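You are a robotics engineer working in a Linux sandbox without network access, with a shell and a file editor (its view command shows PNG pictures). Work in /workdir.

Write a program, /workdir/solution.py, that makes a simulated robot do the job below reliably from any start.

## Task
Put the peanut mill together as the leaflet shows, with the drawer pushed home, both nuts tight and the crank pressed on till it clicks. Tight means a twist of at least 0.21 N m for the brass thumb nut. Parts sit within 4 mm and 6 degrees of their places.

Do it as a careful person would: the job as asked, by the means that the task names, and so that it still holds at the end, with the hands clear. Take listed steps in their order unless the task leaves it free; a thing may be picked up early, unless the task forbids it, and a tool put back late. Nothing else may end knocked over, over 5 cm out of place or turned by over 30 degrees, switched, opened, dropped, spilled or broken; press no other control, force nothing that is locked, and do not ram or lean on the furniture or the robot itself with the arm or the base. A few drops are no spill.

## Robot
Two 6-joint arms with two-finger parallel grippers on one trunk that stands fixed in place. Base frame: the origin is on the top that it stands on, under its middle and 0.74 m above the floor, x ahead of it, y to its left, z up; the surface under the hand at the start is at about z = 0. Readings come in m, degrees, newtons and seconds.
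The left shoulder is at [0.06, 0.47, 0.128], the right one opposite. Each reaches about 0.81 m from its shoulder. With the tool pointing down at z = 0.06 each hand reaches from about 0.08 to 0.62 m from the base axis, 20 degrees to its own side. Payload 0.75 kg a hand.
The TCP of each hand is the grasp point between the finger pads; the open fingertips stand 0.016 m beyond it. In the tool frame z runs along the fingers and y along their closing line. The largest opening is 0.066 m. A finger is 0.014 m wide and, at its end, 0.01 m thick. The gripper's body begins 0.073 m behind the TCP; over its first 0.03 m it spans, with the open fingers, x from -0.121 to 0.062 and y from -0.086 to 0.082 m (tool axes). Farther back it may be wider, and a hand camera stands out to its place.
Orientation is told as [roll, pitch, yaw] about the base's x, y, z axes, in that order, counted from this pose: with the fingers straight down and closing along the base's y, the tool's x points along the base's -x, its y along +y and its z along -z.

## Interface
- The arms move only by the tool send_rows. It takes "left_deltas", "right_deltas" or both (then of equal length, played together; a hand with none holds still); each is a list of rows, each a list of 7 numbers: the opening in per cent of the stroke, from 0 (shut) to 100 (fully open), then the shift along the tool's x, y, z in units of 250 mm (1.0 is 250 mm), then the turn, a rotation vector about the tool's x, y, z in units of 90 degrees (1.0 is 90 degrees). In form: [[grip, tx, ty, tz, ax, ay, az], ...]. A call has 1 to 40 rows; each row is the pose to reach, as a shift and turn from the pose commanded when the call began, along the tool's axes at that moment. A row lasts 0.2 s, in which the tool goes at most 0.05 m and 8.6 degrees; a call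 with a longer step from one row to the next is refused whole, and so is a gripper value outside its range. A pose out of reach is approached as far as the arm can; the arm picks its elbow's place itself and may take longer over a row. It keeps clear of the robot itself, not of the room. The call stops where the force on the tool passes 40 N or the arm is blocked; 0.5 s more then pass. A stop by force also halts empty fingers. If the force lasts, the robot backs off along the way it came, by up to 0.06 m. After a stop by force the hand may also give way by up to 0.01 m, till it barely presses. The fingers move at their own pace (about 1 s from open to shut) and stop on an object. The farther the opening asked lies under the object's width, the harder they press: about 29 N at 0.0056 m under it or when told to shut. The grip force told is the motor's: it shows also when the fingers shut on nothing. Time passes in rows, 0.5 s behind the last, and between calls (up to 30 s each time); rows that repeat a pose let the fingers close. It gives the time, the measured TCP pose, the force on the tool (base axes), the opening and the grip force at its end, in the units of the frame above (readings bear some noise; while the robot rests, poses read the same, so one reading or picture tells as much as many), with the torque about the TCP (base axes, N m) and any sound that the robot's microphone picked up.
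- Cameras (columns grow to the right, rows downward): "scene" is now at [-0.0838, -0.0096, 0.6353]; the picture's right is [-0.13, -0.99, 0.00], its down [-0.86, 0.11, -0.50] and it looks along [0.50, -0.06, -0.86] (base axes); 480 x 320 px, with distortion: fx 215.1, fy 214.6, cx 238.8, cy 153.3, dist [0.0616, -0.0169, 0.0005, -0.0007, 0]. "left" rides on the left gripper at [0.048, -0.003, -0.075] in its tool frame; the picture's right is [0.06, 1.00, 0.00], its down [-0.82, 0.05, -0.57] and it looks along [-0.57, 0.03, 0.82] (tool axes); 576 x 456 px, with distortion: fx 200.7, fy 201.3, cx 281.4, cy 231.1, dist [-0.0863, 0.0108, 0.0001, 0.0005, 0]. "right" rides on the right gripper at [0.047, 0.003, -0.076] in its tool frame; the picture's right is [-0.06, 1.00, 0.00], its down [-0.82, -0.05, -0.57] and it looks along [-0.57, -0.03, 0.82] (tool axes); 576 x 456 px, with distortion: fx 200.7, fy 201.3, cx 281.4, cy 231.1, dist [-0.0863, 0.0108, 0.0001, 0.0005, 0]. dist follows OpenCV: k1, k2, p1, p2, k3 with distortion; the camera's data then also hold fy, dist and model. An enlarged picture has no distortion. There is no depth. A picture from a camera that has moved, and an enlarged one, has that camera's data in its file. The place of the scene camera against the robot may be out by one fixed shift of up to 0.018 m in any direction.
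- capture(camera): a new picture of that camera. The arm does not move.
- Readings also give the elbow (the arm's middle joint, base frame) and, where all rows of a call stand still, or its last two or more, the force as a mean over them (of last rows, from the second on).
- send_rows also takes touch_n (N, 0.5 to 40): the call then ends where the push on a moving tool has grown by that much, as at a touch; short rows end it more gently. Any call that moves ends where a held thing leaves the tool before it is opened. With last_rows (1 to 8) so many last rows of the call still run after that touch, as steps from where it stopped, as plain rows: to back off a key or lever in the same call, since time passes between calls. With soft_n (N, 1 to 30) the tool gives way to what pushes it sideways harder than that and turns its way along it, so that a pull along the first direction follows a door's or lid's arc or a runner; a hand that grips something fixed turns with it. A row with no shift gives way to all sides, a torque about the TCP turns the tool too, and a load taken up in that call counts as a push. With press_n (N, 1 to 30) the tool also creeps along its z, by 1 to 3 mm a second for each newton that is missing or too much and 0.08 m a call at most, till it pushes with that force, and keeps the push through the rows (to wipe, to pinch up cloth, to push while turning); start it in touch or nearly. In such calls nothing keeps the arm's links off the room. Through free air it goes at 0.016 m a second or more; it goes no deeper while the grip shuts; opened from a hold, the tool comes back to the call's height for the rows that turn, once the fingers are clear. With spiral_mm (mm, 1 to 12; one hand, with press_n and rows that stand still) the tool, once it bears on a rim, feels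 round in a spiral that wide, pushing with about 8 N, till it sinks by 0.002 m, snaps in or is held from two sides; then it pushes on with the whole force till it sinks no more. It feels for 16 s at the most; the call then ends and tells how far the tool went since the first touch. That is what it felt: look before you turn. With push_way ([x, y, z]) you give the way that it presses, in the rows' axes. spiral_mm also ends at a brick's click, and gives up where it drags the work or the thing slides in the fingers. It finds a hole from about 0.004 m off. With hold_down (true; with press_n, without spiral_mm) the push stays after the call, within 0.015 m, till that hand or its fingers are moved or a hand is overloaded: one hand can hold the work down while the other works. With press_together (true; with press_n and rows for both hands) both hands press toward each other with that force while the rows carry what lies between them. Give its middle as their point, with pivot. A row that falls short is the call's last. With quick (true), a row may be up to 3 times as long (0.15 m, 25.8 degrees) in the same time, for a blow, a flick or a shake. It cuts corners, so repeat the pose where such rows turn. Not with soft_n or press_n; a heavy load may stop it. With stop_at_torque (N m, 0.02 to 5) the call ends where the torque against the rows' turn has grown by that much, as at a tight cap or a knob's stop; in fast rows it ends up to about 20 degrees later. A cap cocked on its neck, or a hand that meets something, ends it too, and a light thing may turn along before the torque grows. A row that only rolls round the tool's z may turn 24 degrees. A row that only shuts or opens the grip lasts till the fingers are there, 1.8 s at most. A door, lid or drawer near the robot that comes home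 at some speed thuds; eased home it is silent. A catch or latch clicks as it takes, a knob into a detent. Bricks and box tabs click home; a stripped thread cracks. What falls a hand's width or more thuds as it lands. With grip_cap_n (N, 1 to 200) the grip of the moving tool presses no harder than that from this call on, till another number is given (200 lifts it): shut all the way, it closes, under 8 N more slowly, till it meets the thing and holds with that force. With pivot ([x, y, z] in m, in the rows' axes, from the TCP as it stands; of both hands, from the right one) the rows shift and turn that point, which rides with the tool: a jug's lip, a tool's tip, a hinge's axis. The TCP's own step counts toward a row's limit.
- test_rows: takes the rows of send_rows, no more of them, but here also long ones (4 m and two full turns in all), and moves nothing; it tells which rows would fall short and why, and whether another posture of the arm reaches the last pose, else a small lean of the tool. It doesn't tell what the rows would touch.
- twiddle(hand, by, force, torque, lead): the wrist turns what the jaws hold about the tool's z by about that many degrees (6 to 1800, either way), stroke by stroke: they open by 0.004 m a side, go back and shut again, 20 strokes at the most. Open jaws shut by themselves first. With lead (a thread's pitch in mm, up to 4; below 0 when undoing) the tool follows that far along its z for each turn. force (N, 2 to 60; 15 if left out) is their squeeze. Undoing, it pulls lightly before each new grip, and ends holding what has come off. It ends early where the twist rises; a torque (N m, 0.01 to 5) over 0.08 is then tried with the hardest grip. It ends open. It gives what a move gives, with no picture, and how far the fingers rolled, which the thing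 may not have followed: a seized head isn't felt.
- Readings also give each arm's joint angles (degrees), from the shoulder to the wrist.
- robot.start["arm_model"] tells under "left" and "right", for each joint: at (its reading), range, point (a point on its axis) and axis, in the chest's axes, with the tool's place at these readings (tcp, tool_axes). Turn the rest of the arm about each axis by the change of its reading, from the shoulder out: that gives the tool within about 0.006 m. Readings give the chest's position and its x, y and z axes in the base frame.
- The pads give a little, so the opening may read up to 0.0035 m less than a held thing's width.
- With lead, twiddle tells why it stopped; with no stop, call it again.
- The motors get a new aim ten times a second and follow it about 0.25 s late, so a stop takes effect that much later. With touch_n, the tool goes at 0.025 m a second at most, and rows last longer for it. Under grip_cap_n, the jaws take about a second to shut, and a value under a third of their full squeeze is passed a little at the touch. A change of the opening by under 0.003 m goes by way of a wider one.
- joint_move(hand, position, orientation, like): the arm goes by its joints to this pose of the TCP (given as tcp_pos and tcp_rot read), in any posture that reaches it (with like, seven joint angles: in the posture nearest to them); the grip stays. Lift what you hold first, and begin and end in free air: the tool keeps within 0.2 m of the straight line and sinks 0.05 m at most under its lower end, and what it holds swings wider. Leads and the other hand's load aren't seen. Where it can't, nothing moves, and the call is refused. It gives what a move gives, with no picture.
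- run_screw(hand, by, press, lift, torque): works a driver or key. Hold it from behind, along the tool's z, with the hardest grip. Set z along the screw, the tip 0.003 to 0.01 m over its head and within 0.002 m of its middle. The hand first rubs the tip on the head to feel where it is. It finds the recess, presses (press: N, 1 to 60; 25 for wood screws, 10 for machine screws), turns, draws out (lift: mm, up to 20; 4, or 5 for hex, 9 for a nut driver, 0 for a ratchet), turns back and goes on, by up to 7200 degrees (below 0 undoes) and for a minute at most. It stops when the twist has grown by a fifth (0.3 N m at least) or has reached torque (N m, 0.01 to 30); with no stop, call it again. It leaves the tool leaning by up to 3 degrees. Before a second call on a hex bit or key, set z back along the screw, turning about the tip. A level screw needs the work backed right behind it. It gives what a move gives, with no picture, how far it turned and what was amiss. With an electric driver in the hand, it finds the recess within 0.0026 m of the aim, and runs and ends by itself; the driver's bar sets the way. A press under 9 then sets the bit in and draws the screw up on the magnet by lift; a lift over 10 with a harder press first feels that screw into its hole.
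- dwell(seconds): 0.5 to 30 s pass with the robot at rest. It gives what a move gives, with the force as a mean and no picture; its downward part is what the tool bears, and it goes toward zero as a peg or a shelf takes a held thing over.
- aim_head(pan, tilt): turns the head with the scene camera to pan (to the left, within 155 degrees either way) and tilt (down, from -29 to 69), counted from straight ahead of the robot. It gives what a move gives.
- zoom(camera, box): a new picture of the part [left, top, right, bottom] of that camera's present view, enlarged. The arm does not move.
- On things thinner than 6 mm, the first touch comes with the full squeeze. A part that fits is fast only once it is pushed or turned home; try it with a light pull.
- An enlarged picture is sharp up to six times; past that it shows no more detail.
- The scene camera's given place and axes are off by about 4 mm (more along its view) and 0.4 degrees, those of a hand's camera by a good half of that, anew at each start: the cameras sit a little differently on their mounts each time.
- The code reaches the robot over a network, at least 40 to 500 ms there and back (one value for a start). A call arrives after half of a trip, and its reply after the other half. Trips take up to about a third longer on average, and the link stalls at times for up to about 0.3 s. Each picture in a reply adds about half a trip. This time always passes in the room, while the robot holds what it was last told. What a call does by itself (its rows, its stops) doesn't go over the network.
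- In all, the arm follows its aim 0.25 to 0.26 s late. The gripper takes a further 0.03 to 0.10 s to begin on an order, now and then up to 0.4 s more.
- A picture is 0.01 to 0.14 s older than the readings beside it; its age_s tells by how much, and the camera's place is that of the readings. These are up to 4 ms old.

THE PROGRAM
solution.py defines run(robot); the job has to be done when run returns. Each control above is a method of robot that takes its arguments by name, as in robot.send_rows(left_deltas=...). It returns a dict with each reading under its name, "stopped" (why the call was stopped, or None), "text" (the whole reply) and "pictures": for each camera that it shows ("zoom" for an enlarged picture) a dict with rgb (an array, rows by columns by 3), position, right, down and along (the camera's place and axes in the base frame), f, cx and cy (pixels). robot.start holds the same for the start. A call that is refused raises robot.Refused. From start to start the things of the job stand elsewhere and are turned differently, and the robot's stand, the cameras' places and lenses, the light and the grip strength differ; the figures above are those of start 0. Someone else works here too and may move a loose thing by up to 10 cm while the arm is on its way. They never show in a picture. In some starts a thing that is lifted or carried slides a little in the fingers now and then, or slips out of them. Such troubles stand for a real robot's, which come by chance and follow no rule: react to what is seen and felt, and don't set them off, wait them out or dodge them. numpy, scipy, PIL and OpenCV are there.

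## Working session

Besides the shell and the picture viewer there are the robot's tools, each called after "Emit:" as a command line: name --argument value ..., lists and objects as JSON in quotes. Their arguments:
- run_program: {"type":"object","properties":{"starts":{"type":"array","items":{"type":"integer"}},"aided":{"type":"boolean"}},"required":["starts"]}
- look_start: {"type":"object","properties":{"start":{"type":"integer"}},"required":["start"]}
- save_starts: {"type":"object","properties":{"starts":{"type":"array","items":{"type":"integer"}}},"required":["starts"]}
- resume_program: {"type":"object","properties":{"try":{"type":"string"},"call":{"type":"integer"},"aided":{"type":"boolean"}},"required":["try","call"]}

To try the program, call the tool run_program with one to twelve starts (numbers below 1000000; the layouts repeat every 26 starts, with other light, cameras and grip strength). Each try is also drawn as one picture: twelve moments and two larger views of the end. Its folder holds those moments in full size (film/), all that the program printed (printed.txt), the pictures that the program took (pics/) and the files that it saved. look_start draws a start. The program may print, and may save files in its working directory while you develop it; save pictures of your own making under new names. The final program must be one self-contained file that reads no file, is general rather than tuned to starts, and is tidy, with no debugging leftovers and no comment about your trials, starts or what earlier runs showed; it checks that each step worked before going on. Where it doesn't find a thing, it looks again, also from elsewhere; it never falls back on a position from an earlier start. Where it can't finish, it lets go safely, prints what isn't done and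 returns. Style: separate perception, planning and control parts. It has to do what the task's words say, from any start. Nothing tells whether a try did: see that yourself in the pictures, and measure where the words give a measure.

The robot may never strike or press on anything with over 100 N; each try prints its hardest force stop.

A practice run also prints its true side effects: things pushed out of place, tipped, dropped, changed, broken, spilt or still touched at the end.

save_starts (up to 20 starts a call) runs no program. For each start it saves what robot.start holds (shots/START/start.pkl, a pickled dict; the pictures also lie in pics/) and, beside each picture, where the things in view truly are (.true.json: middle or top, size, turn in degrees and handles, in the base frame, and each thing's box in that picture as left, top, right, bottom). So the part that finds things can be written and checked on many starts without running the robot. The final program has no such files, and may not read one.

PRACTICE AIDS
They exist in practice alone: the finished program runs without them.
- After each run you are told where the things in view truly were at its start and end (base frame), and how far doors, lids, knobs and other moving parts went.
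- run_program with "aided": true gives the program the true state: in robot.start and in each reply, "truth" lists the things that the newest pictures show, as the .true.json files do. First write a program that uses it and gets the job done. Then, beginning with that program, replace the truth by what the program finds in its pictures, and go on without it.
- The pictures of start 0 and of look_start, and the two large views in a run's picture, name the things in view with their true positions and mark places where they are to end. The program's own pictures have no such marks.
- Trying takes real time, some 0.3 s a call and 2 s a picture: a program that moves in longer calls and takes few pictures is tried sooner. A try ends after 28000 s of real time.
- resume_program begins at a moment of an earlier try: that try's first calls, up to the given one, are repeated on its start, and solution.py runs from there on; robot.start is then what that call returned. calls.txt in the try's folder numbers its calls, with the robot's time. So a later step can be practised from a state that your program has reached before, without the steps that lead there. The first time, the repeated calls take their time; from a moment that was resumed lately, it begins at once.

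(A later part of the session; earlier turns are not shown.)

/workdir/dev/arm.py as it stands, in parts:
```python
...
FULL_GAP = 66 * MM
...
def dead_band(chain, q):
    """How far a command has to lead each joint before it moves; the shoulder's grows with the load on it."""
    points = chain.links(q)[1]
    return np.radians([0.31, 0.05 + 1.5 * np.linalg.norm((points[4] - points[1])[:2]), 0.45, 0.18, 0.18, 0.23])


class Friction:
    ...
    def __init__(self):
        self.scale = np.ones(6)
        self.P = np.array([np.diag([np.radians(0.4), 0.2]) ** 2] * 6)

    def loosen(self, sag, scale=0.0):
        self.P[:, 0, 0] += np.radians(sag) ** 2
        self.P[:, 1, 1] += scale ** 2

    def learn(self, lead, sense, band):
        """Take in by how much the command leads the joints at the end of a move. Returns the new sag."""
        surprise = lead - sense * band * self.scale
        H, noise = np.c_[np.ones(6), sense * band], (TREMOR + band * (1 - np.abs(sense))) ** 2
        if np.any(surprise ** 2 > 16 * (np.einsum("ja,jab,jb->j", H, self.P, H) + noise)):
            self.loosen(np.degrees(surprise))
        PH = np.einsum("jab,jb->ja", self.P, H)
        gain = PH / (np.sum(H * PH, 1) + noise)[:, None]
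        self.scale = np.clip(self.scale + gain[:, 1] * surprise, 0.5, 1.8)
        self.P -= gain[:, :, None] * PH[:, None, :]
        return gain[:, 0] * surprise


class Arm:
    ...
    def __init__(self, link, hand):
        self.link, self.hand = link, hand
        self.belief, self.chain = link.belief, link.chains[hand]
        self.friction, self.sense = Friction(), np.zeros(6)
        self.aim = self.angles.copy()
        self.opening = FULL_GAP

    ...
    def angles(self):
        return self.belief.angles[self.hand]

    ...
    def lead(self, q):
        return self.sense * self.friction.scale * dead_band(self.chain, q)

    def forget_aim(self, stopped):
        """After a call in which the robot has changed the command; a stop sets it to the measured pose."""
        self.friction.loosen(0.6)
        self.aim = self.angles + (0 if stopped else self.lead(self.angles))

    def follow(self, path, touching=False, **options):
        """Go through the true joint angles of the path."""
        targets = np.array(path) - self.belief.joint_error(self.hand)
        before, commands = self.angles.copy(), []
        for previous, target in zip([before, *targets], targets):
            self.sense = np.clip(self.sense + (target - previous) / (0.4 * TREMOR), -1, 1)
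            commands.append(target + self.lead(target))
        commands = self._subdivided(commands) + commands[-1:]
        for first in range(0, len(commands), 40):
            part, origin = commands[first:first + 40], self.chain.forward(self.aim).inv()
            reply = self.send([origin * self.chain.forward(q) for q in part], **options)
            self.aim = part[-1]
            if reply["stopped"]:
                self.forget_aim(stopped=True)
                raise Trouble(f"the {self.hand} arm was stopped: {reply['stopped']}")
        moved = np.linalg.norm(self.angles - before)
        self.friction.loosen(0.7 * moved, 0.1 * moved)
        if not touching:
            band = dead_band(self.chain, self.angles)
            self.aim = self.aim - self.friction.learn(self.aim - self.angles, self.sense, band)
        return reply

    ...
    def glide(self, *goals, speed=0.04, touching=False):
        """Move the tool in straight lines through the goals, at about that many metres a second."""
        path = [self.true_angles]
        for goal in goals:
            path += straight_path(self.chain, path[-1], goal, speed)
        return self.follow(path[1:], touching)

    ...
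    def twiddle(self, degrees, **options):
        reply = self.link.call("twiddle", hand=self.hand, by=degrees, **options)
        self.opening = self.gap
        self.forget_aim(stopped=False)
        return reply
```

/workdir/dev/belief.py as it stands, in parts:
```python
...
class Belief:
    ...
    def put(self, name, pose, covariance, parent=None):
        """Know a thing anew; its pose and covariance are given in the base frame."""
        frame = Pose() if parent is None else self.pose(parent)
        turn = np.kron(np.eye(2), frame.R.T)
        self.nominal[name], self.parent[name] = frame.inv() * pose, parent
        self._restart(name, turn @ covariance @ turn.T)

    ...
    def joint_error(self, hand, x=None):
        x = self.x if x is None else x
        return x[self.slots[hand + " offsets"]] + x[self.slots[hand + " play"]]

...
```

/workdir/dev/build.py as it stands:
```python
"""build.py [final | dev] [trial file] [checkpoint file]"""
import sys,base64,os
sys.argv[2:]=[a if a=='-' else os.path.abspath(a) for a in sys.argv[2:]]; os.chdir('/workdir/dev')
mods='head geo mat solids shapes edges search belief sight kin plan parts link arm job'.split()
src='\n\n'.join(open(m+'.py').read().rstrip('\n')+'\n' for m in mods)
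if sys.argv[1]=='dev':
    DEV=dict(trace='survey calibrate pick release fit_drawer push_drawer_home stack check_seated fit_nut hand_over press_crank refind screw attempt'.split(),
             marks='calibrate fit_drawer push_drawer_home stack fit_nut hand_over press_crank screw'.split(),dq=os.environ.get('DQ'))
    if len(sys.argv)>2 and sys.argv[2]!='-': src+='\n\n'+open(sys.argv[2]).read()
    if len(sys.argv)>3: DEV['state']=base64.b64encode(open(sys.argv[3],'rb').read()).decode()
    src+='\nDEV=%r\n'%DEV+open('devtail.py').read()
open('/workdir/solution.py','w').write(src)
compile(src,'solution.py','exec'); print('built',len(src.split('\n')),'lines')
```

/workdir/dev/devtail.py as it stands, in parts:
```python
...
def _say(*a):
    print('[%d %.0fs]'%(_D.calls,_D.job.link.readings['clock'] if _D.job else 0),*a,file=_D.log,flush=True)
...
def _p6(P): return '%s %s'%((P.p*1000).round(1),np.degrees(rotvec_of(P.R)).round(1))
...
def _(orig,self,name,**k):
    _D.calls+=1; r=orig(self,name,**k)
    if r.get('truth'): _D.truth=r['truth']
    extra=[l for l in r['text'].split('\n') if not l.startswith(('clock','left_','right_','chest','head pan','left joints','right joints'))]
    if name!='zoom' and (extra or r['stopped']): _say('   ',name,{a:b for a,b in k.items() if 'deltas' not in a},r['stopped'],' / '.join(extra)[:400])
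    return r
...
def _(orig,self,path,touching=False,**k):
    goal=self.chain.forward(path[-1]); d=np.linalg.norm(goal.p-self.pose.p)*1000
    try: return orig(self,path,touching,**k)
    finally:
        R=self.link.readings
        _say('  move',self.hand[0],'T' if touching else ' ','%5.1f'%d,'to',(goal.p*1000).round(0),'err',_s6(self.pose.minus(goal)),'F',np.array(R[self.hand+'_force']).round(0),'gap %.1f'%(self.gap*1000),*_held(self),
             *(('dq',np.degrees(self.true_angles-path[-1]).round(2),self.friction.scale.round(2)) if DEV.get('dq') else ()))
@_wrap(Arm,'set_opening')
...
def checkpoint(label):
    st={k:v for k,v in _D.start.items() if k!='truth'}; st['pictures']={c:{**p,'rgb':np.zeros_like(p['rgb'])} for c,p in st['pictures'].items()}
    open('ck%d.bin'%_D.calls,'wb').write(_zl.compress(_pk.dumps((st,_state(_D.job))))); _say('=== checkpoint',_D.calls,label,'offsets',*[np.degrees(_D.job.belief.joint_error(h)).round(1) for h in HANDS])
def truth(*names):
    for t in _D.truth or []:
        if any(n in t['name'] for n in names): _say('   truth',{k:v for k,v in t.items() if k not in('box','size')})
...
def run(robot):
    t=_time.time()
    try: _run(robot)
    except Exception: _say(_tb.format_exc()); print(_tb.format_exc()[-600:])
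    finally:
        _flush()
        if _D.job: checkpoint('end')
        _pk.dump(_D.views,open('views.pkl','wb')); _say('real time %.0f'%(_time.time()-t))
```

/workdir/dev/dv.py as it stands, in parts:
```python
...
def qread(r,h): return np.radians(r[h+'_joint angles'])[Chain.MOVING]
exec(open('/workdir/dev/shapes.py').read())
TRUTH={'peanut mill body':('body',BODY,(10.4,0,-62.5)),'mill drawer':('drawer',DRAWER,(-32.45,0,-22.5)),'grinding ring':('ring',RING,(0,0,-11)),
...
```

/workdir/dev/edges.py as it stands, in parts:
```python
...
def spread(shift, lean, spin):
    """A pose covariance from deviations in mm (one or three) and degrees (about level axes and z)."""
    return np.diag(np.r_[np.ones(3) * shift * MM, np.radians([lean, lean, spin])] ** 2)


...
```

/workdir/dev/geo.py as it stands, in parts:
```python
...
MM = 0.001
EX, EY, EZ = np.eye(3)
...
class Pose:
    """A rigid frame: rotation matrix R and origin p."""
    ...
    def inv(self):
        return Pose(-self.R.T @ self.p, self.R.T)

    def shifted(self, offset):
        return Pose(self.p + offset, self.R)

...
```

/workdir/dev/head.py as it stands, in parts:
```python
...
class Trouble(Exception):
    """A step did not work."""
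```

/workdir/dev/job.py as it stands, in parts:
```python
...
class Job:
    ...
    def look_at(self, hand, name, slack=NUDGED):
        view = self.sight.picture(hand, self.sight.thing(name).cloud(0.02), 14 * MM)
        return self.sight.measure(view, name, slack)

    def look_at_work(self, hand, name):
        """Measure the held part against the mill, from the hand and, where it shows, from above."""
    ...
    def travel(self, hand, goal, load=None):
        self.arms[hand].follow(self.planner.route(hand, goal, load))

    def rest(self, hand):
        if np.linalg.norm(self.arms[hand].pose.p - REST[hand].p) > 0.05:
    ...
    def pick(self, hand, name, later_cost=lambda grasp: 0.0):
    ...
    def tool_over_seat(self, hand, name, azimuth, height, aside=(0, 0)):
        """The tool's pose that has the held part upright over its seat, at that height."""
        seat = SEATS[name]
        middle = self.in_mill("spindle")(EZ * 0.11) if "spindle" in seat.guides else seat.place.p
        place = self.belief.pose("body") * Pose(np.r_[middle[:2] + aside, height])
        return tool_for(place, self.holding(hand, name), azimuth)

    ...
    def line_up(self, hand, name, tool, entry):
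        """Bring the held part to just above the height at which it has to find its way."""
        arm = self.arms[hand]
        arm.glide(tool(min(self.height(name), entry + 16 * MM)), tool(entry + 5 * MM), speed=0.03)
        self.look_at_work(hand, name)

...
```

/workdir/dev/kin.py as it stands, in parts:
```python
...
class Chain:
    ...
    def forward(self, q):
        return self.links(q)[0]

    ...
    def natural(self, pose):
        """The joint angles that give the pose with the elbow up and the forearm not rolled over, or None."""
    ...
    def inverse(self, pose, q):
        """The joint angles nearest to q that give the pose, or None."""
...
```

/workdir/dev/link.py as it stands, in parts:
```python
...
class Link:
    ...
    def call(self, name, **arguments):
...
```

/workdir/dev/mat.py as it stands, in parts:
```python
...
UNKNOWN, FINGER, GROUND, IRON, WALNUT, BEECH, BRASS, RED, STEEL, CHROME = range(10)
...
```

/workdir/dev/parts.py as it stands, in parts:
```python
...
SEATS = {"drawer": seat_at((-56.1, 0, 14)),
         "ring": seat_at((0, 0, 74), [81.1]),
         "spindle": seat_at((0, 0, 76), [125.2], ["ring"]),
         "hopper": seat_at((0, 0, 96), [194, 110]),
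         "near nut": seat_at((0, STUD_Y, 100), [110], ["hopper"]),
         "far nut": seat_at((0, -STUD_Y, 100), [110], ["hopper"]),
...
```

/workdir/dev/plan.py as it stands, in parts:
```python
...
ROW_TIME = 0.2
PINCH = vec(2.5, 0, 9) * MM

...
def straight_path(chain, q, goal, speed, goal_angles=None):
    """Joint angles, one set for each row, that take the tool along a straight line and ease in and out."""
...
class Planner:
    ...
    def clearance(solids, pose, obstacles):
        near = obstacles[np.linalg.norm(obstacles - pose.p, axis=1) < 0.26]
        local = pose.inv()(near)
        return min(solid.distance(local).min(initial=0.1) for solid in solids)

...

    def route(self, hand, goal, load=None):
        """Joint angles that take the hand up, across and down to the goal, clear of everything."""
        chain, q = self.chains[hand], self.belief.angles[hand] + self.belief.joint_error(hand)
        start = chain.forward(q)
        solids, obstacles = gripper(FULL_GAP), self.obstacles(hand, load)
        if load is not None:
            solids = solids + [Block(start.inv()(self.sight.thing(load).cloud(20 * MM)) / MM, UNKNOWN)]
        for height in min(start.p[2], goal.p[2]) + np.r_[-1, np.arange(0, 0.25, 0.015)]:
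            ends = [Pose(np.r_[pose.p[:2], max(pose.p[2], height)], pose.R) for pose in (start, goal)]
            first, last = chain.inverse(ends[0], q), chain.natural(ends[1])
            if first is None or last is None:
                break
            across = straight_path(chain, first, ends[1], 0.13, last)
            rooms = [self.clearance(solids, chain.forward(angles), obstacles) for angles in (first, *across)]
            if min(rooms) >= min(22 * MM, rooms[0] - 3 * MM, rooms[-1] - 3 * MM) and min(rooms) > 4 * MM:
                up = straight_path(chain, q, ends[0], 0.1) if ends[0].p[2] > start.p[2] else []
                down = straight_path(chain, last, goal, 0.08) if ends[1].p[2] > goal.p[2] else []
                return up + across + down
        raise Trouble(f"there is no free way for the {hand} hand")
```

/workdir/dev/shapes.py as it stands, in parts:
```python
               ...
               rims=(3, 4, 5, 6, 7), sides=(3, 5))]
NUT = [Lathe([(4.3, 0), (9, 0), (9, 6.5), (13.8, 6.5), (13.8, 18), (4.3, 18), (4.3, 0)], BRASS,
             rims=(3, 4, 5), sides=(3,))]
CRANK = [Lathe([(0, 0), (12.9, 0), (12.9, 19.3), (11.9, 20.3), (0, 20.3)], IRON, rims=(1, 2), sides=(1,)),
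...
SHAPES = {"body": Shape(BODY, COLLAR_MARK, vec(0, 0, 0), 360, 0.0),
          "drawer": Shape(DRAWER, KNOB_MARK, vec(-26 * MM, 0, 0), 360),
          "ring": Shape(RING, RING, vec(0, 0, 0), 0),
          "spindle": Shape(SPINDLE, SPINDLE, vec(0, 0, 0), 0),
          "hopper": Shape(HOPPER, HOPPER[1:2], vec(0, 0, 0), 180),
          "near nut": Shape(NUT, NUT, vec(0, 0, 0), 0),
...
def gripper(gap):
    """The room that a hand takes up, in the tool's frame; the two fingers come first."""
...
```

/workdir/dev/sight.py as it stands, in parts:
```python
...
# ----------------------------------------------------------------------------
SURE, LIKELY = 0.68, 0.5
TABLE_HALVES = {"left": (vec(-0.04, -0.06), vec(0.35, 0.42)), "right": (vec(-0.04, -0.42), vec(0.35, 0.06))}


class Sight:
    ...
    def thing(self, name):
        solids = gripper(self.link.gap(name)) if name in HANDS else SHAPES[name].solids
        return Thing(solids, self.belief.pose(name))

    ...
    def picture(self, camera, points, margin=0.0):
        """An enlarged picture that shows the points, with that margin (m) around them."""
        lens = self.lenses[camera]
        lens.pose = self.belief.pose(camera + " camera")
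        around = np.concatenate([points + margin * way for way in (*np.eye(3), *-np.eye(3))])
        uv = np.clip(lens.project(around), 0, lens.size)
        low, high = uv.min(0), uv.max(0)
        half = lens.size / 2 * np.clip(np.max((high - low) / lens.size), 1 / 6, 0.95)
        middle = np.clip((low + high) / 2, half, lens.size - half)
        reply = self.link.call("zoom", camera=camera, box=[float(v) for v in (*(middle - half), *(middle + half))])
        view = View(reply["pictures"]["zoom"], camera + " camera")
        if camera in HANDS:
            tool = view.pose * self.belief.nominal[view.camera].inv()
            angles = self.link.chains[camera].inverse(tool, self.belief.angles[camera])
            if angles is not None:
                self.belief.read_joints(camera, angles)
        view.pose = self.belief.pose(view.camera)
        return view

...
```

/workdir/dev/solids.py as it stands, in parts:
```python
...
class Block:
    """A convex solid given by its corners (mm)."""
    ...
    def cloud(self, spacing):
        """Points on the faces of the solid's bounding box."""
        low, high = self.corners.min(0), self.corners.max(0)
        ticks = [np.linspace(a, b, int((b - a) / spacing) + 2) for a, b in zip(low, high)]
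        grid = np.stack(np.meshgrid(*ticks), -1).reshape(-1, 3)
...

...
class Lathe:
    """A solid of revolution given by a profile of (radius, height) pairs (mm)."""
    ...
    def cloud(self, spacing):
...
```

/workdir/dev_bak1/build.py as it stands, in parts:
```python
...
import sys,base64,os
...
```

```bash
cd /workdir; ./lg 014_start1 48 110 | grep -v "body OK"
```

```text
[48 152s] move r 30.0 to [68 -158 62] err [-0.1 -2 -2.2] [-0.4 0 -0.1] F [0 1 -4] gap 54.8 [-224 -177.3 32.2] [-0.4 0.1 -12.9]
[49 161s] move r 293.3 to [248 62 129] err [1.3 -0.2 -7.5] [-1.1 1.2 -0.5] F [0 0 -0] gap 54.8 [0.5 -0.9 93.6] [0 1.7 57.6]
[50 161s] see right ring OK 0.80/171 moved [-0.2 -0.3 -0] [-0.2 0 0] in mill [0.5 -0.6 93.7] [0 1.9 57.6]
[51 167s] move r 7.7 to [248 62 114] err [-1.7 -0.4 -2.2] [-0.1 -0.4 0.7] F [0 0 1] gap 54.8 [-1.6 0 83.9] [-0.4 -0.3 58.8]
[52 167s] see right ring OK 0.67/160 0.66/160 moved [0 0 0] [0 0 -0] in mill [-2 0.2 84] [-0.2 -0.2 58.9]
[53 172s] move r T 9.2 to [248 62 103] err [-0.1 -0.4 -0.2] [0.4 0 -0.1] F [1 0 0] gap 54.8 [-0.1 -0.1 74.9] [0.3 -0.3 58]
[54 172s] see right ring OK 0.49/124 0.82/125 moved [-0.2 -0.5 0] [-1.7 0.8 0] in mill [-0.8 -0.8 74.9] [-0.4 1.5 58]
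[55 172s] see right ring OK 0.83/122 moved [0 0 0] [0.1 -0.1 0] in mill [-0.8 -0.9 74.6] [-0.4 1.4 58]
[55 172s] --- release ['right', 'ring']
[56 177s] grip r 66 gap 66.2 force 0.2
[57 179s] move r 45.0 to [242 43 143] err [0.2 -0.7 2.5] [0.4 -0.1 -0.1] F [3 7 0] gap 66.2
[57 179s] --- check_seated ['right', 'ring']
[58 179s] see right ring OK 0.81/164 moved [0.1 0 -0.4] [0.9 -0.5 -0] in mill [-0.8 -0.9 74.3] [0 0.3 58]
[59 179s] capture {'camera': 'scene'} None taken
[59 179s] truth {'name': 'grinding ring', 'centre': [0.245, 0.061, 0.085], 'yaw': -27.0, 'tilt': 0, 'foot_top_z': [0.074, 0.096]}
[59 179s] === checkpoint 59 stack ['spindle'] offsets [0.5 0.3 -0.2 -2.1 -0.7 -4.6] [0.3 0.5 -0.5 -1 -0.2 -1.6]
[59 179s] --- pick ['right', 'spindle']
[60 192s] move r 384.2 to [172 -335 119] err [-0.4 0.1 -2] [1.4 -0.1 -0.2] F [1 0 2] gap 50.2
[61 192s] see right spindle OK 0.90/135 moved [1.6 -0.7 -0.2] [-0.1 -0.1 -0] in mill [-183.4 -350.9 3.7] [0 0 -12.8]
[62 195s] move r 19.6 to [163 -330 99] err [-0.5 1.8 0.7] [0.4 -0.4 0.6] F [2 -1 1] gap 50.2
[63 195s] see right spindle OK 0.89/134 moved [-0.2 -0.1 0.1] [0 0 -0] in mill [-183.4 -350.9 3.8] [0 0 -12.8]
[64 198s] move r 33.3 to [149 -322 71] err [-0.6 0.8 0] [0.1 0.2 0] F [1 -1 1] gap 50.2
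[65 200s] grip r 0 gap 17.7 force 31.1
[66 202s] move r 30.0 to [148 -321 101] err [0 0.3 -0] [-0.1 0 0] F [0 -1 -6] gap 17.7 [-183.3 -350.7 33.7] [-0.1 0 -12.8]
[67 211s] move r 409.7 to [248 60 212] err [1.3 -2.8 -10.8] [-2 0.4 0] F [-3 -8 -4] gap 17.7 [-0.4 -5.2 134.4] [-2.1 -0.9 -92.1]
[68 211s] see right ring OK 0.70/91 moved [0 0 -0] [0 0 -0] in mill [-0.7 -0.9 74.2] [0 0.3 58]
[68 211s] see right spindle OK 0.91/103 moved [0.6 0.4 0.2] [0 0.1 0] in mill [0.3 -4.7 134.7] [-2.2 -0.8 -92]
[69 215s] move r 5.4 to [247 60 197] err [0.8 2.4 -1.8] [0.1 -0.3 -0.2] F [2 4 1] gap 17.7 [1.6 2.2 128.4] [0.3 -0.2 -92.3]
[70 215s] see right ring OK 0.65/96 0.66/96 moved [0 0 -0] [0 0 0] in mill [-0.7 -0.9 74.2] [0 0.3 58]
[70 215s] see right spindle OK 0.92/103 moved [0 0.1 -0] [0 0 0] in mill [1.4 2 128.4] [0.3 -0.2 -92.2]
[71 219s] move r T 9.4 to [247 60 186] err [0.1 0.5 -3] [0 -0.2 0.2] F [0 1 -0] gap 17.7 [0.4 0.4 116.2] [0.1 -0.2 -91.9]
[72 219s] see right ring OK 0.74/92 moved [0 0 -0] [0 0 0] in mill [-0.7 -0.8 74.2] [0 0.3 58]
[72 219s] see right spindle OK 0.91/104 moved [0 0 0] [0 0 0] in mill [0.1 0.4 116.3] [0.1 -0.1 -91.9]
[73 222s] move r T 12.0 to [247 60 171] err [0.1 0.7 -2.8] [0 0 0.2] F [0 1 0] gap 17.7 [0.3 0.7 101.5] [0 0 -92]
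[74 224s] move r T 12.0 to [247 60 156] err [0.6 0.4 -3.7] [0 -0.2 0] F [0 -2 -1] gap 17.7 [0.8 0.2 85.8] [0.1 -0.2 -92.1]
[75 227s] move r T 10.8 to [247 60 142] err [1 1.2 1.1] [0 0.1 -0.1] F [-1 -3 8] gap 17.5 [1.1 0.9 76.1] [-0.1 0.1 -92.2]
[76 227s] see right ring OK 0.96/113 moved [0 0 -0] [0 0 0] in mill [-0.7 -0.8 74.2] [0 0.3 58]
[76 227s] see right spindle OK 0.95/81 moved [0 0 -0] [0 0 0] in mill [0.8 1 76.3] [-0.1 0.2 -92.2]
[76 227s] --- release ['right', 'spindle']
[77 229s] grip r 34 gap 34.6 force 0.2
[78 232s] move r 55.0 to [239 36 189] err [0.2 0.7 0.2] [0.3 0.2 -0] F [2 6 1] gap 34.6
[78 232s] --- check_seated ['right', 'spindle']
[79 232s] see right spindle OK 0.90/114 moved [0 0 -0.3] [0.3 -0.1 -0] in mill [0.8 1 76] [0.2 0.2 -92.2]
[80 232s] capture {'camera': 'scene'} None taken
[80 232s] truth {'name': 'grinding spindle', 'centre': [0.246, 0.062, 0.135], 'yaw': -177.0, 'tilt': 0, 'foot_top_z': [0.076, 0.194]}
[80 232s] === checkpoint 80 stack ['hopper'] offsets [0.5 0.4 -0.2 -2.1 -0.7 -4.6] [0.2 0.5 -0.4 -1 -0.3 -1.7]
[80 232s] --- pick ['right', 'hopper']
[81 244s] move r 257.6 to [294 -201 105] err [-1.6 3.7 -0.5] [0.7 0 0.3] F [0 1 2] gap 28.5
[82 244s] see right hopper OK 0.94/300 moved [1 -0.3 -1] [0 0 0.3] in mill [-58.2 -300.9 3.1] [0 0 159.6]
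[83 248s] move r 21.2 to [292 -205 85] err [-0.1 0.1 1.2] [0.3 0.1 -0.2] F [0 1 3] gap 28.5
[84 248s] see right hopper OK 0.96/296 moved [0 0.1 0.2] [0 0 0] in mill [-58.2 -300.9 3.2] [0 0 159.7]
[85 251s] move r 30.8 to [287 -212 56] err [0.8 0.2 1.1] [0.2 -0.1 -0] F [0 0 2] gap 28.5
[86 252s] grip r 0 gap 4.1 force 31.1
[87 254s] move r 30.0 to [288 -212 87] err [0.6 -0.1 -1.2] [0.1 -0.2 0] F [-1 0 -4] gap 4.1 [-57.4 -301.1 31.9] [-0.3 -0.1 159.7]
[89 271s] move r 300.7 to [232 21 268] err [2.8 1.2 -3.5] [-0.7 -0.2 -0.4] F [-2 -9 -6] gap 4.1 [3.3 -0.3 210.1] [-0.7 0 -0.4]
[90 271s] see right hopper OK 0.88/244 moved [-0.3 1.4 1.2] [0.5 -1.9 2.9] in mill [2.4 0.4 211.2] [-0.8 -2 2.5]
[91 271s] see scene hopper OK 0.92/275 moved [-0.5 0.7 1.3] [0 0.1 0.3] in mill [2.1 1 212.4] [-0.7 -1.9 2.8]
[92 281s] move r 97.1 to [232 20 168] err [-4.1 -1.3 -4.1] [-0.4 0.2 0.5] F [0 2 4] gap 4.1 [-4.8 -0.4 110.5] [-0.3 0.3 0.5]
[93 281s] see right hopper OK 0.77/233 moved [0.1 0.1 -0] [0.1 -0.1 0] in mill [-4.8 -1.5 109.9] [-0.4 0.3 0.4]
[94 281s] see scene hopper OK 0.76/243 moved [0.3 0.2 0.5] [0 0 -0.1] in mill [-4.5 -1.4 110.3] [-0.4 0.3 0.3]
[95 286s] move r T 7.9 to [232 20 157] err [0.5 0.3 0.3] [0.1 0 -0] F [1 2 1] gap 4.1 [0.5 0.2 104.4] [0.1 0 -0]
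[96 286s] see right hopper OK 0.92/235 moved [0 0 0] [0 0 0] in mill [0.2 -0.7 104.2] [0 0 -0.1]
[97 286s] see scene hopper OK 0.83/244 moved [-0.2 0.1 -0.1] [0 0 0.1] in mill [0 -0.6 104.1] [0 0.1 -0.1]
[98 291s] move r T 9.1 to [232 20 148] err [1.2 0.1 1.5] [-0.1 0 -0.1] F [1 2 1] gap 4.1 [1.2 -0.4 96.4] [-0.1 0 -0.1]
[99 291s] see right hopper OK 0.89/232 moved [0 0 0] [0 0 0] in mill [0.8 -1.1 96.5] [-0.2 0 -0.1]
[100 291s] see scene hopper OK 0.83/240 moved [-0.1 0.1 -0] [0 0 0] in mill [0.8 -1 96.5] [-0.2 0 -0.1]
[100 291s] --- release ['right', 'hopper']
[101 295s] grip r 20 gap 20.4 force 0.0
[102 297s] move r 50.0 to [229 8 197] err [0.7 0.2 2.2] [-0.1 -0.1 0.1] F [0 1 -2] gap 20.4
[102 297s] --- check_seated ['right', 'hopper']
[103 297s] see right hopper OK 0.92/291 moved [-0.1 0.7 0.1] [0.4 -0.2 0.1] in mill [0.8 -0.3 96.5] [0.2 -0.2 0.1]
[104 297s] capture {'camera': 'scene'} None taken
[104 297s] truth {'name': 'mill hopper', 'centre': [0.246, 0.062, 0.124], 'yaw': 103.0, 'tilt': 0, 'foot_top_z': [0.096, 0.151]}
[104 297s] truth {'name': 'hopper cover', 'centre': [0.16, -0.201, 0.017], 'yaw': -98.0, 'tilt': 0, 'foot_top_z': [0.004, 0.03]}
[105 307s] move r 376.3 to [300 -360 240] err [-0.2 -1.3 0.2] [1.4 0.4 0.4] F [3 2 1] gap 20.4
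[105 307s] === checkpoint 105 end offsets [0.5 0.4 -0.3 -2.1 -0.6 -4.5] [0.2 0.5 -0.4 -1 -0.2 -1.8]
[105 307s] real time 518
```

```bash
cd /workdir; for r in 014_start0 014_start1; do DQ=1 ./lg $r 0 110 300 | grep -E "move [lr] +[0-9]{3}\.[0-9] " | sed 's/F \[.*dq/dq/' ; echo; done; ./lg 014_start0 0 44 | grep -v "body OK" | grep -v "see scene.*OK" | head -60
```

```text
[3 36s] move l 405.1 to [209 120 190] err [0.2 1.8 -6.4] [1.3 -0.5 0] dq [0.41 0.51 0.57 -1.05 -0.07 0.56] [0.99 0.98 1.01 0.99 1 1.01]
[5 48s] move l 229.1 to [246 325 93] err [-0.2 -1.1 0.3] [-0.7 -0.1 0] dq [-0.21 -0.28 0.19 0.6 -0.41 -0.47] [0.98 0.96 1 0.99 1 1.03]
[12 70s] move l 270.2 to [95 108 75] err [1.6 -0.1 -1.9] [0.3 -0.5 -0] dq [0.05 0.34 -0.07 -0.62 -0.04 0.32] [0.98 0.86 1.16 0.99 1.13 1.02]
[27 108s] move l 101.4 to [80 70 47] err [0.3 0.5 -0.2] [0.1 -0.2 -0.4] dq [0.07 -0.03 0.09 -0.25 -0.01 -0.16] [0.9 0.87 1.11 1 0.99 1.1]
[35 134s] move l 396.3 to [300 400 240] err [-1.7 1.2 -4.8] [-0.9 1.1 0.4] dq [-1.07 0.16 0.8 1.13 -0.12 -0.69] [0.93 0.92 0.97 1.08 0.98 1.21]
[36 138s] move r 234.2 to [214 11 190] err [0.2 0.1 -5.7] [-0.8 -0.5 -0] dq [0.26 0.47 0.28 -0.72 -0.15 0.25] [0.99 0.98 1.01 0.99 1 1]
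[39 157s] move r 280.7 to [34 -170 73] err [-1 0.9 2.4] [0.3 -0.4 0.7] dq [0.44 -0.25 -0.09 -0.51 0.18 -0.05] [0.99 0.98 1.01 0.99 1 1]
[47 182s] move r 306.2 to [234 67 129] err [-2.4 -1.1 -9.4] [-1 0.9 0.6] dq [-0.09 0.74 0.3 0.99 0.16 -0.98] [0.83 1.01 1.07 0.82 0.97 1.28]
[61 226s] move r 390.5 to [180 -336 119] err [-2.9 2.1 0.4] [1.6 0.2 -0.4] dq [-0.59 -0.61 0.85 1.48 -0.09 -1.06] [0.75 0.95 1.06 0.5 1.02 0.83]
[68 246s] move r 406.3 to [232 67 212] err [2.6 -0.7 -13.4] [-2.1 0.1 -0.2] dq [-0.08 1.41 -0.28 -0.63 0.86 0.11] [0.72 0.92 1.08 0.5 1.04 0.99]
[84 288s] move r 331.1 to [239 -276 105] err [-1.9 3.1 -1.7] [1.3 0.3 0.5] dq [-0.25 0.08 0.55 1.97 -0.88 -1.95] [0.7 0.89 1.05 0.63 1.04 0.95]

[3 34s] move l 134.6 to [223 123 190] err [-0.4 1.8 -0.4] [-0.1 -0.4 0.2] dq [0.12 -0.46 0.64 -0.34 -0.38 0.39] [1 0.99 0.99 1 1 1]
[5 44s] move l 230.0 to [208 334 93] err [-1 -3.7 0.2] [-0.6 0.4 -0.2] dq [0.25 0.27 -0.25 0.81 -0.13 -0.36] [1.01 0.99 0.99 0.97 1 1.02]
[12 63s] move l 279.9 to [105 70 75] err [0.8 2 -4.1] [1 -0.3 -0.3] dq [0.06 0.59 -0.01 -0.43 0.4 -0.07] [1.29 0.98 1.05 0.95 0.87 1.03]
[29 96s] move l 102.0 to [100 27 47] err [-0.5 0.1 -1.4] [-0.1 -0.3 -0.2] dq [0.18 0.01 0.28 -0.31 -0.42 0.17] [1.17 0.82 1.11 1 0.92 1.12]
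[37 120s] move l 417.6 to [300 400 240] err [-1.8 0.8 -4.5] [-1.4 0.9 -0.3] dq [-1.3 -0.04 0.91 1.54 -0.33 -1.53] [1.17 0.89 1 0.87 0.77 1.31]
[38 123s] move r 227.0 to [229 7 190] err [2.4 2.2 -5.8] [-0.9 -0.3 -0.1] dq [0.07 1.26 -0.98 -0.61 0.43 0.15] [1 0.94 0.97 0.99 1.01 1]
[41 140s] move r 273.3 to [49 -158 73] err [-1.5 -1.8 1.8] [0.3 -0.6 0.6] dq [0.78 -0.51 0.47 -0.72 0.15 0.59] [0.99 0.94 0.96 0.99 1.01 1]
[49 161s] move r 293.3 to [248 62 129] err [1.3 -0.2 -7.5] [-1.1 1.2 -0.5] dq [-0.38 1.23 -0.95 0.85 1.18 -0.07] [1.12 1.02 1.16 0.9 1.04 1.08]
[60 192s] move r 384.2 to [172 -335 119] err [-0.4 0.1 -2] [1.4 -0.1 -0.2] dq [-1 -0.21 0.83 0.97 -0.65 -1.76] [0.96 0.81 1.15 0.73 1.19 1.01]
[67 211s] move r 409.7 to [248 60 212] err [1.3 -2.8 -10.8] [-2 0.4 0] dq [-0.15 0.9 0.01 -0.21 1.12 -0.18] [0.54 0.84 1.09 0.68 1.2 1.29]
[81 244s] move r 257.6 to [294 -201 105] err [-1.6 3.7 -0.5] [0.7 0 0.3] dq [0.31 0 -0.01 0.49 -0.53 -0.19] [0.51 0.94 1.32 0.64 0.93 1.29]
[89 271s] move r 300.7 to [232 21 268] err [2.8 1.2 -3.5] [-0.7 -0.2 -0.4] dq [-0.06 0.94 -0.96 -0.49 0.61 0.22] [0.56 0.94 1.41 0.67 1.22 1.31]
[105 307s] move r 376.3 to [300 -360 240] err [-0.2 -1.3 0.2] [1.4 0.4 0.4] dq [-1.38 -0.26 0.2 1.5 -0.11 -1.7] [0.69 0.99 0.69 0.65 0.84 1.42]

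[0 0s] --- survey []
[2 0s] === checkpoint 2 calibrate ['left'] offsets [0 0 0 0 0 0] [0 0 0 0 0 0]
[3 36s] move l 405.1 to [209 120 190] err [0.2 1.8 -6.4] [1.3 -0.5 0] F [-2 4 -2] gap 66.2
[4 36s] see left left OK 0.99/84 moved [-0.5 3.4 -3.2] [0.1 0 -0.1]
[4 36s] === checkpoint 4 fit_drawer [] offsets [0.1 0.1 -0.2 0.2 -0.4 -5.1] [0 0 0 0 0 0]
[4 36s] --- pick ['left', 'drawer']
[5 48s] move l 229.1 to [246 325 93] err [-0.2 -1.1 0.3] [-0.7 -0.1 0] F [3 -3 -0] gap 30.1
[6 48s] see left drawer OK 0.80/331 moved [3.4 0.7 -0.5] [-0.1 0 1.8] in mill [-10.5 221.2 3.1] [0 0.1 1.7]
[7 52s] move l 21.2 to [247 327 72] err [-0.2 -1.4 -0] [0.1 0.2 -0.2] F [1 -1 3] gap 30.1
[8 52s] see left drawer OK 0.76/321 moved [0 0.1 0.1] [0 0 0.1] in mill [-10.5 221.2 3] [0 0.1 1.8]
[9 56s] move l 30.3 to [247 328 42] err [-0.7 0.5 0.3] [0.2 0 -0.2] F [0 0 2] gap 30.1
[10 58s] grip l 0 gap 3.5 force 28.9
[11 60s] move l 30.0 to [247 329 72] err [0.3 1.5 -2.1] [0 0.1 0.4] F [0 0 -5] gap 3.5 [-9.9 222.5 31] [0 0.2 2.2]
[12 70s] move l 270.2 to [95 108 75] err [1.6 -0.1 -1.9] [0.3 -0.5 -0] F [0 -1 2] gap 3.5 [-161.2 0.2 34.2] [0.3 -0.5 -0]
[13 70s] see left drawer OK 0.66/286 0.66/288 moved [0.1 1.4 -0.7] [-0.3 -0.4 0.1] in mill [-160.7 1.8 34.2] [-0.1 -1 0.2]
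[15 79s] move l 18.1 to [95 106 56] err [1.1 1.4 -0.7] [0.3 0 0.3] F [0 -1 1] gap 3.5 [-161.7 1.5 15.5] [0.3 0 0.3]
[16 80s] move l 1.9 to [95 106 56] err [0.6 -0.1 -0.6] [0 0 0.1] F [0 2 -1] gap 3.5 [-162.4 -0.2 15.9] [0 0 0.1]
[17 80s] see left drawer OK 0.69/289 moved [0 0 0] [0.1 0 0] in mill [-162.2 -0.3 16.6] [-0.1 0.1 0.1]
[19 87s] move l T 9.0 to [105 106 56] err [-0.6 0.1 0.2] [0 -0.1 0] F [-1 2 -0] gap 3.5 [-153.6 0 16.7] [0 -0.1 0]
[20 89s] move l T 12.6 to [117 106 56] err [-0.2 0.8 0.1] [0.5 0.2 -0.2] F [-1 5 -1] gap 3.5 [-141.5 1.2 16.4] [0.5 0.2 -0.2]
[21 92s] move l T 13.2 to [130 106 56] err [0.5 -0.2 1.2] [0.4 0 -0.3] F [0 3 -1] gap 3.5 [-127.8 0.2 17.5] [0.4 0 -0.3]
[22 95s] move l T 24.5 to [155 106 56] err [-0.3 -1 0.4] [0.2 0 -0.3] F [-2 5 -2] gap 3.5 [-103.6 -0.8 16.8] [0.2 0 -0.3]
[23 97s] move l T 3.6 to [155 106 53] err [-0.1 0.1 0.7] [0.2 0.1 -0.3] F [0 -1 2] gap 3.5 [-103.4 0.3 14.1] [0.2 0.1 -0.3]
[23 97s] --- release ['left', 'drawer']
[24 98s] grip l 19 gap 19.1 force 0.1
[25 101s] move l 50.0 to [155 106 103] err [0.4 1 0.6] [0.3 0.1 0.2] F [0 1 -4] gap 19.1
[25 101s] === checkpoint 25 push_drawer_home [] offsets [0.1 0 -0.1 0 -0.3 -5.5] [0 0 0 0 0 0]
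[26 101s] see left drawer OK 0.76/251 moved [0.1 0.1 -0.4] [0.1 -0.2 0.1] in mill [-103.4 0.3 14] [0.2 -0.1 -0.2]
[27 108s] move l 101.4 to [80 70 47] err [0.3 0.5 -0.2] [0.1 -0.2 -0.4] F [0 0 3] gap 0.0
[28 110s] move l 3.8 to [84 70 47] err [-0.1 -1.7 0.8] [-0.1 -0.1 0] F [-1 5 -0] gap 0.0
[29 114s] move l T 31.8 to [116 70 47] err [-2.1 0.6 -0.6] [0.2 0.4 0.3] F [-3 6 -0] gap 0.0
[30 117s] move l T 19.8 to [133 70 47] err [-1.8 0.4 -1.2] [0.5 0.1 -0] F [-2 6 0] gap 0.0
[31 119s] move l T 7.9 to [139 70 47] err [-3.9 -1.2 -0.4] [0 0.2 -0.2] F [-1 -2 -3] gap 0.0
[32 121s] move l 11.2 to [124 70 47] err [0.3 0.2 -0.8] [0 0.2 0.1] F [1 -6 -1] gap 0.0
[33 124s] move l 60.8 to [124 70 107] err [-0.7 0.7 -1.7] [0.3 0 -0.1] F [0 1 -4] gap 66.2
[33 124s] --- check_seated ['left', 'drawer']
[34 124s] see left drawer OK 0.76/183 moved [1 -0.8 -0.1] [-0.1 0 -0.2] in mill [-55.1 -0.8 14] [-0.1 0 -0.2]
[35 134s] move l 396.3 to [300 400 240] err [-1.7 1.2 -4.8] [-0.9 1.1 0.4] F [-4 1 -3] gap 66.2
[35 134s] === checkpoint 35 calibrate ['right'] offsets [0 0 -0.1 0.2 -0.2 -5.6] [0 0 0 0 0 0]
[36 138s] move r 234.2 to [214 11 190] err [0.2 0.1 -5.7] [-0.8 -0.5 -0] F [-3 -7 -3] gap 66.0
[37 138s] see right right OK 0.98/84 moved [0.5 1.7 -1.9] [0 0 -0]
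[37 138s] === checkpoint 37 stack ['ring'] offsets [-0.1 0 -0.1 0.2 -0.2 -5.7] [0.7 0.1 0 -1.6 -0.6 1.2]
[37 138s] --- pick ['right', 'ring']
[39 157s] move r 280.7 to [34 -170 73] err [-1 0.9 2.4] [0.3 -0.4 0.7] F [0 1 3] gap 66.0
[40 157s] see right ring OK 0.85/253 moved [0.3 -0.6 0.4] [0.1 0.1 -0.1] in mill [-178.9 -238.4 4.4] [0 0.1 0.1]
[41 161s] move r 20.5 to [42 -170 57] err [3.4 0 0.6] [0.3 -0.4 -0.8] F [0 1 3] gap 66.0
[42 162s] move r 3.4 to [42 -170 57] err [1.6 0.3 -1.2] [0.2 0.2 -0.6] F [1 -2 0] gap 66.0
[43 162s] see right ring OK 0.77/251 moved [-0.1 -0.3 -0.1] [0 0 0] in mill [-178.9 -238.4 4.5] [0 0.1 0.1]
[44 167s] move r 25.4 to [53 -170 32] err [0.5 -0.3 0.5] [0.1 0 -0.1] F [-1 0 2] gap 66.0
```

```bash
cd /workdir/dev; python3 - <<'EOF'
p='/workdir/dev/arm.py'; s=open(p).read()
s=s.replace("""        self.scale = np.ones(6)
""","""        self.sag, self.scale = np.zeros(6), np.ones(6)
""")
s=s.replace('''"""Take in by how much the command leads the joints at the end of a move. Returns the new sag."""
        surprise = lead - sense * band * self.scale''','''"""Take in by how much the command leads the joints at the end of a move."""
        surprise = lead - self.sag - sense * band * self.scale''')
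s=s.replace("""        self.P -= gain[:, :, None] * PH[:, None, :]
        return gain[:, 0] * surprise
""","""        self.sag = self.sag + gain[:, 0] * surprise
        self.P -= gain[:, :, None] * PH[:, None, :]
""")
s=s.replace("self.aim = self.angles.copy()\n","self.aim, self.aim_known = self.angles.copy(), True\n")
s=s.replace("return self.sense * self.friction.scale * dead_band(self.chain, q)","return self.friction.sag + self.sense * self.friction.scale * dead_band(self.chain, q)")
s=s.replace("""        self.friction.loosen(0.6)
        self.aim = self.angles + (0 if stopped else self.lead(self.angles))
""","""        self.friction.loosen(0.3)
        self.aim, self.aim_known = self.angles + (0 if stopped else self.lead(self.angles)), bool(stopped)
""")
s=s.replace("""        self.friction.loosen(0.7 * moved, 0.1 * moved)
        if not touching:
            band = dead_band(self.chain, self.angles)
            self.aim = self.aim - self.friction.learn(self.aim - self.angles, self.sense, band)
""","""        self.friction.loosen(0.9 * moved, 0.06 * moved)
        if not touching and self.aim_known:
            self.friction.learn(self.aim - self.angles, self.sense, dead_band(self.chain, self.angles))
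        elif not touching:
            self.aim, self.aim_known = self.angles + self.lead(self.angles), True
""")
open(p,'w').write(s)
p='/workdir/dev/plan.py'; s=open(p).read()
a=s.index('    def route(')
s=s[:a]+'''    def route(self, hand, goal, load=None):
        """Joint angles that take the hand up and across to a place over the goal, clear of everything."""
        chain, q = self.chains[hand], self.belief.angles[hand] + self.belief.joint_error(hand)
        start = chain.forward(q)
        solids, obstacles = gripper(FULL_GAP), self.obstacles(hand, load)
        if load is not None:
            solids = solids + [Block(start.inv()(self.sight.thing(load).cloud(20 * MM)) / MM, UNKNOWN)]
        for height in min(start.p[2], goal.p[2]) + np.r_[-1, np.arange(0, 0.25, 0.015)]:
            ends = [Pose(np.r_[pose.p[:2], max(pose.p[2], height)], pose.R)
                    for pose in (start, goal.shifted(SAG_ROOM * EZ))]
            first, last = chain.inverse(ends[0], q), chain.natural(ends[1])
            if first is None or last is None:
                break
            across = straight_path(chain, first, ends[1], 0.13, last)
            rooms = [self.clearance(solids, chain.forward(angles), obstacles) for angles in (first, *across)]
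            if min(rooms) >= min(25 * MM, rooms[0] - 3 * MM, rooms[-1] - 3 * MM) and min(rooms) > 4 * MM:
                return (straight_path(chain, q, ends[0], 0.1) if ends[0].p[2] > start.p[2] else []) + across
        raise Trouble(f"there is no free way for the {hand} hand")
'''
s=s.replace("PINCH = vec","SAG_ROOM = 18 * MM\nPINCH = vec")
open(p,'w').write(s)
p='/workdir/dev/job.py'; s=open(p).read()
s=s.replace("""        self.arms[hand].follow(self.planner.route(hand, goal, load))
""","""        self.arms[hand].follow(self.planner.route(hand, goal, load))
        self.arms[hand].glide(goal, speed=0.07)
""")
open(p,'w').write(s)
p='/workdir/dev/devtail.py'; s=open(p).read()
s=s.replace("self.friction.scale.round(2))","self.friction.scale.round(2),np.degrees(self.friction.sag).round(1))")
s=s.replace("print(_tb.format_exc()[-600:])","print(_tb.format_exc()[-200:])")
s=s.replace("except Exception: _say(_tb.format_exc());","except Exception as e: _say(repr(e) if isinstance(e,Trouble) else _tb.format_exc());")
s=s.replace("if name!='zoom' and (extra or r['stopped']): _say('   ',name,{a:b for a,b in k.items() if 'deltas' not in a},r['stopped'],' / '.join(extra)[:400])","if name not in('zoom','capture') and (extra or r['stopped']): _say('   ',name,{a:b for a,b in k.items() if 'deltas' not in a and a!='push_way'},' / '.join(extra)[:500], '' if r['stopped'] is None or r['stopped'] in r['text'] else r['stopped'])")
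open(p,'w').write(s)
EOF
cat > /tmp/tr.py <<'EOF'
def trial(robot):
    job=Job(robot); hand='left'; name='near nut'; arm=job.arms[hand]; seat=SEATS[name]
    for n in SHAPES: _say(n,_p6(job.belief.pose(n)))
    nuts=[job.belief.pose(n).p for n in ('near nut','far nut')]
    az=job.belief.pose('body').yaw-90-40
    tool=lambda h,aside=(0,0): job.tool_over_seat(hand,name,az,h,aside)
    grasp=job.pick(hand,name)
    job.travel(hand,tool(0.125),name); job.look_at_work(hand,name)
    job.line_up(hand,name,tool,0.110)
    checkpoint('above stud')
    arm.glide(tool(0.114),tool(0.104),speed=0.02,touching=True); job.look_at_work(hand,name)
    arm.glide(tool(job.height(name)-0.001),tool(0.101),speed=0.02,touching=True); job.look_at_work(hand,name)
    job.link.call('capture',camera='scene'); truth('nut')
    checkpoint('on stud')
    for by in (60,100,200):
        r=arm.twiddle(by,lead=1.25,force=15,torque=0.3); _say(r['left_joint angles'])
        job.belief.put(name,job.belief.pose('body')*Pose((0,0.082,job.height(name))),spread(2,2,2),'body')
        job.look_at(hand,name); job.link.call('capture',camera='scene'); truth('nut')
EOF
cd /workdir; DQ=1 python3 dev/build.py dev /tmp/tr.py runs/014_start1/ck105.bin
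```

```text
built 1663 lines
```

Emit:
resume_program --try "014_start1" --call 105 --aided true

```text
start 1: the program ran to its end; ended at 314 s after 3 calls; force stops 0; side effects: none; picture: runs/015_start1/film.png
truly, at the start (base frame, m): peanut mill body middle [0.236, 0.06, 0.063], turned -77.0 degrees; mill drawer middle [0.214, 0.291, 0.027], turned -85.0 degrees; grinding ring middle [0.067, -0.158, 0.015], turned -98.0 degrees; grinding spindle middle [0.144, -0.32, 0.063], turned -98.0 degrees; mill hopper middle [0.255, -0.244, 0.032], turned -98.0 degrees; hopper cover middle [0.16, -0.201, 0.017], turned -98.0 degrees; brass thumb nut middle [0.095, 0.313, 0.013], turned -85.0 degrees; brass thumb nut middle [0.1, 0.249, 0.013], turned -85.0 degrees; mill crank middle [0.06, -0.275, 0.031], turned -98.0 degrees; peanut mill leaflet middle [0.453, 0.084, 0.133], turned -90.0 degrees; mill parts tray middle [0.155, -0.241, 0.017], turned -98.0 degrees; large pastry sheet middle [0.444, -0.42, 0.016]; drawer tray middle [0.182, 0.288, 0.007], turned -85.0 degrees; blue pastry board middle [0.48, -0.42, 0.008], turned -90.0 degrees
truly, at the end (base frame, m): peanut mill body middle [0.236, 0.06, 0.063], turned -77.0 degrees; mill drawer middle [0.224, 0.055, 0.037], turned -77.0 degrees; grinding ring middle [0.245, 0.061, 0.085], turned -27.0 degrees; grinding spindle middle [0.246, 0.062, 0.135], turned -177.0 degrees; mill hopper middle [0.246, 0.061, 0.124], turned 103.0 degrees; hopper cover middle [0.16, -0.201, 0.017], turned -98.0 degrees; brass thumb nut middle [0.095, 0.313, 0.013], turned -85.0 degrees; brass thumb nut middle [0.1, 0.249, 0.013], turned -85.0 degrees; mill crank middle [0.06, -0.275, 0.031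], turned -98.0 degrees; drawer tray middle [0.182, 0.288, 0.007], turned -85.0 degrees; large pastry sheet middle [0.444, -0.42, 0.016]; mill parts tray middle [0.155, -0.241, 0.017], turned -98.0 degrees; blue pastry board middle [0.48, -0.42, 0.008], turned -90.0 degrees; peanut mill leaflet middle [0.453, 0.084, 0.133], turned -90.0 degrees; finished pastry roll middle [0.465, 0.44, 0.014], turned -87.0 degrees; small brown tray middle [0.495, 0.44, 0.011], turned -90.0 degrees
 orig(self,*a,**k)
                ~~~~^^^^^^^^^^^^^
  File "solution.py", line 1389, in pick
    raise Trouble(f"the {name} is not where it was")
<run_path>.Trouble: the near nut is not where it was
```

```bash
cd /workdir; ./lg 015 0 999 330
```

```text
[105 307s] body [248 61.8 0.1] [0.1 0 12.9]
[105 307s] drawer [194.7 48.4 14] [0.1 0 13]
[105 307s] ring [247.5 60.7 74.3] [0 0.3 70.9]
[105 307s] spindle [248.6 62.8 76.1] [0.2 0.3 -79.3]
[105 307s] hopper [249 61.5 96.6] [0.3 -0.1 12.9]
[105 307s] near nut [102.6 250.3 3.9] [0 0 -0]
[105 307s] far nut [97.3 313.6 3.9] [0 0 -0]
[105 307s] cover [162.4 -201.4 3.9] [0 0 0]
[105 307s] crank [66.3 -241 4.1] [0 0 -7.5]
[105 307s] --- pick ['left', 'near nut']
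[106 312s] move l 289.3 to [103 250 90] err [4.5 -0.9 -1.8] [0.5 -1.1 0.3] F [1 1 1] gap 51.5
[107 313s] move l 16.8 to [103 250 72] err [-0.4 0.1 1.7] [-0.3 -0.1 -0] F [0 -1 2] gap 51.5
[108 313s] see left near nut FAIL 0.45/186 0.46/186 moved [0 0 0] [0 0 -0] in mill [-99.8 216.2 3.5] [-0.1 0 -12.9]
[108 313s] !!! trouble in pick : the near nut is not where it was
[108 313s] Trouble('the near nut is not where it was')
[108 313s] === checkpoint 108 end offsets [0.5 0.4 -0.3 -2.1 -0.6 -4.5] [0.2 0.5 -0.4 -1 -0.2 -1.8]
[108 313s] real time 9
```

View /workdir/runs/015_start1/v108.jpg

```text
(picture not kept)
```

```bash
cd /workdir/dev; python3 - <<'EOF'
p='/workdir/dev/sight.py'; s=open(p).read()
s=s.replace("""        half = lens.size / 2 * np.clip(np.max((high - low) / lens.size), 1 / 6, 0.95)
""","""        finest = lens.f[0] * FINEST_PIXEL / np.linalg.norm(points.mean(0) - lens.pose.p)
        half = lens.size / 2 * np.clip(max(*(high - low) / lens.size, finest), 1 / 6, 0.95)
""").replace("SURE, LIKELY = 0.68, 0.5\n","SURE, LIKELY = 0.68, 0.5\nFINEST_PIXEL = 0.3 * MM\n")
open(p,'w').write(s)
p='/workdir/dev/shapes.py'; s=open(p).read()
s=s.replace("NUT = [Lathe([(4.3, 0), (9, 0), (9, 6.5), (13.8, 6.5), (13.8, 18), (4.3, 18), (4.3, 0)], BRASS,\n             rims=(3, 4, 5), sides=(3,))]","NUT = [Lathe([(4.5, 0), (9, 0), (9, 6.3), (13.6, 6.3), (13.6, 18), (4.5, 18), (4.5, 0)], BRASS,\n             rims=(3, 4, 5), sides=(3,))]")
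open(p,'w').write(s)
EOF
cd /workdir; DQ=1 python3 dev/build.py dev /tmp/tr.py runs/014_start1/ck105.bin
```

```text
built 1665 lines
```

Emit:
resume_program --try "014_start1" --call 105 --aided true

```text
start 1: the program ran to its end; ended at 497 s after 27 calls; force stops 0; side effects: none; picture: runs/016_start1/film.png
truly, at the start (base frame, m): peanut mill body middle [0.236, 0.06, 0.063], turned -77.0 degrees; mill drawer middle [0.214, 0.291, 0.027], turned -85.0 degrees; grinding ring middle [0.067, -0.158, 0.015], turned -98.0 degrees; grinding spindle middle [0.144, -0.32, 0.063], turned -98.0 degrees; mill hopper middle [0.255, -0.244, 0.032], turned -98.0 degrees; hopper cover middle [0.16, -0.201, 0.017], turned -98.0 degrees; brass thumb nut middle [0.095, 0.313, 0.013], turned -85.0 degrees; brass thumb nut middle [0.1, 0.249, 0.013], turned -85.0 degrees; mill crank middle [0.06, -0.275, 0.031], turned -98.0 degrees; peanut mill leaflet middle [0.453, 0.084, 0.133], turned -90.0 degrees; mill parts tray middle [0.155, -0.241, 0.017], turned -98.0 degrees; large pastry sheet middle [0.444, -0.42, 0.016]; drawer tray middle [0.182, 0.288, 0.007], turned -85.0 degrees; blue pastry board middle [0.48, -0.42, 0.008], turned -90.0 degrees
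truly, at the end (base frame, m): peanut mill body middle [0.236, 0.06, 0.063], turned -77.0 degrees; mill drawer middle [0.224, 0.055, 0.037], turned -77.0 degrees; grinding ring middle [0.245, 0.061, 0.085], turned -27.0 degrees; grinding spindle middle [0.246, 0.062, 0.135], turned -177.0 degrees; mill hopper middle [0.246, 0.062, 0.124], turned 103.0 degrees; hopper cover middle [0.16, -0.201, 0.017], turned -98.0 degrees; brass thumb nut middle [0.095, 0.313, 0.013], turned -85.0 degrees; brass thumb nut middle [0.227, 0.142, 0.117], turned 53.0 degrees; mill crank middle [0.06, -0.275, 0.031], turned -98.0 degrees; drawer tray middle [0.182, 0.288, 0.007], turned -85.0 degrees; peanut mill leaflet middle [0.453, 0.084, 0.133], turned -90.0 degrees; large pastry sheet middle [0.444, -0.42, 0.016]; mill parts tray middle [0.155, -0.241, 0.017], turned -98.0 degrees; blue pastry board middle [0.48, -0.42, 0.008], turned -90.0 degrees; finished pastry roll middle [0.465, 0.44, 0.014], turned -87.0 degrees; small brown tray middle [0.495, 0.44, 0.011], turned -90.0 degrees
```

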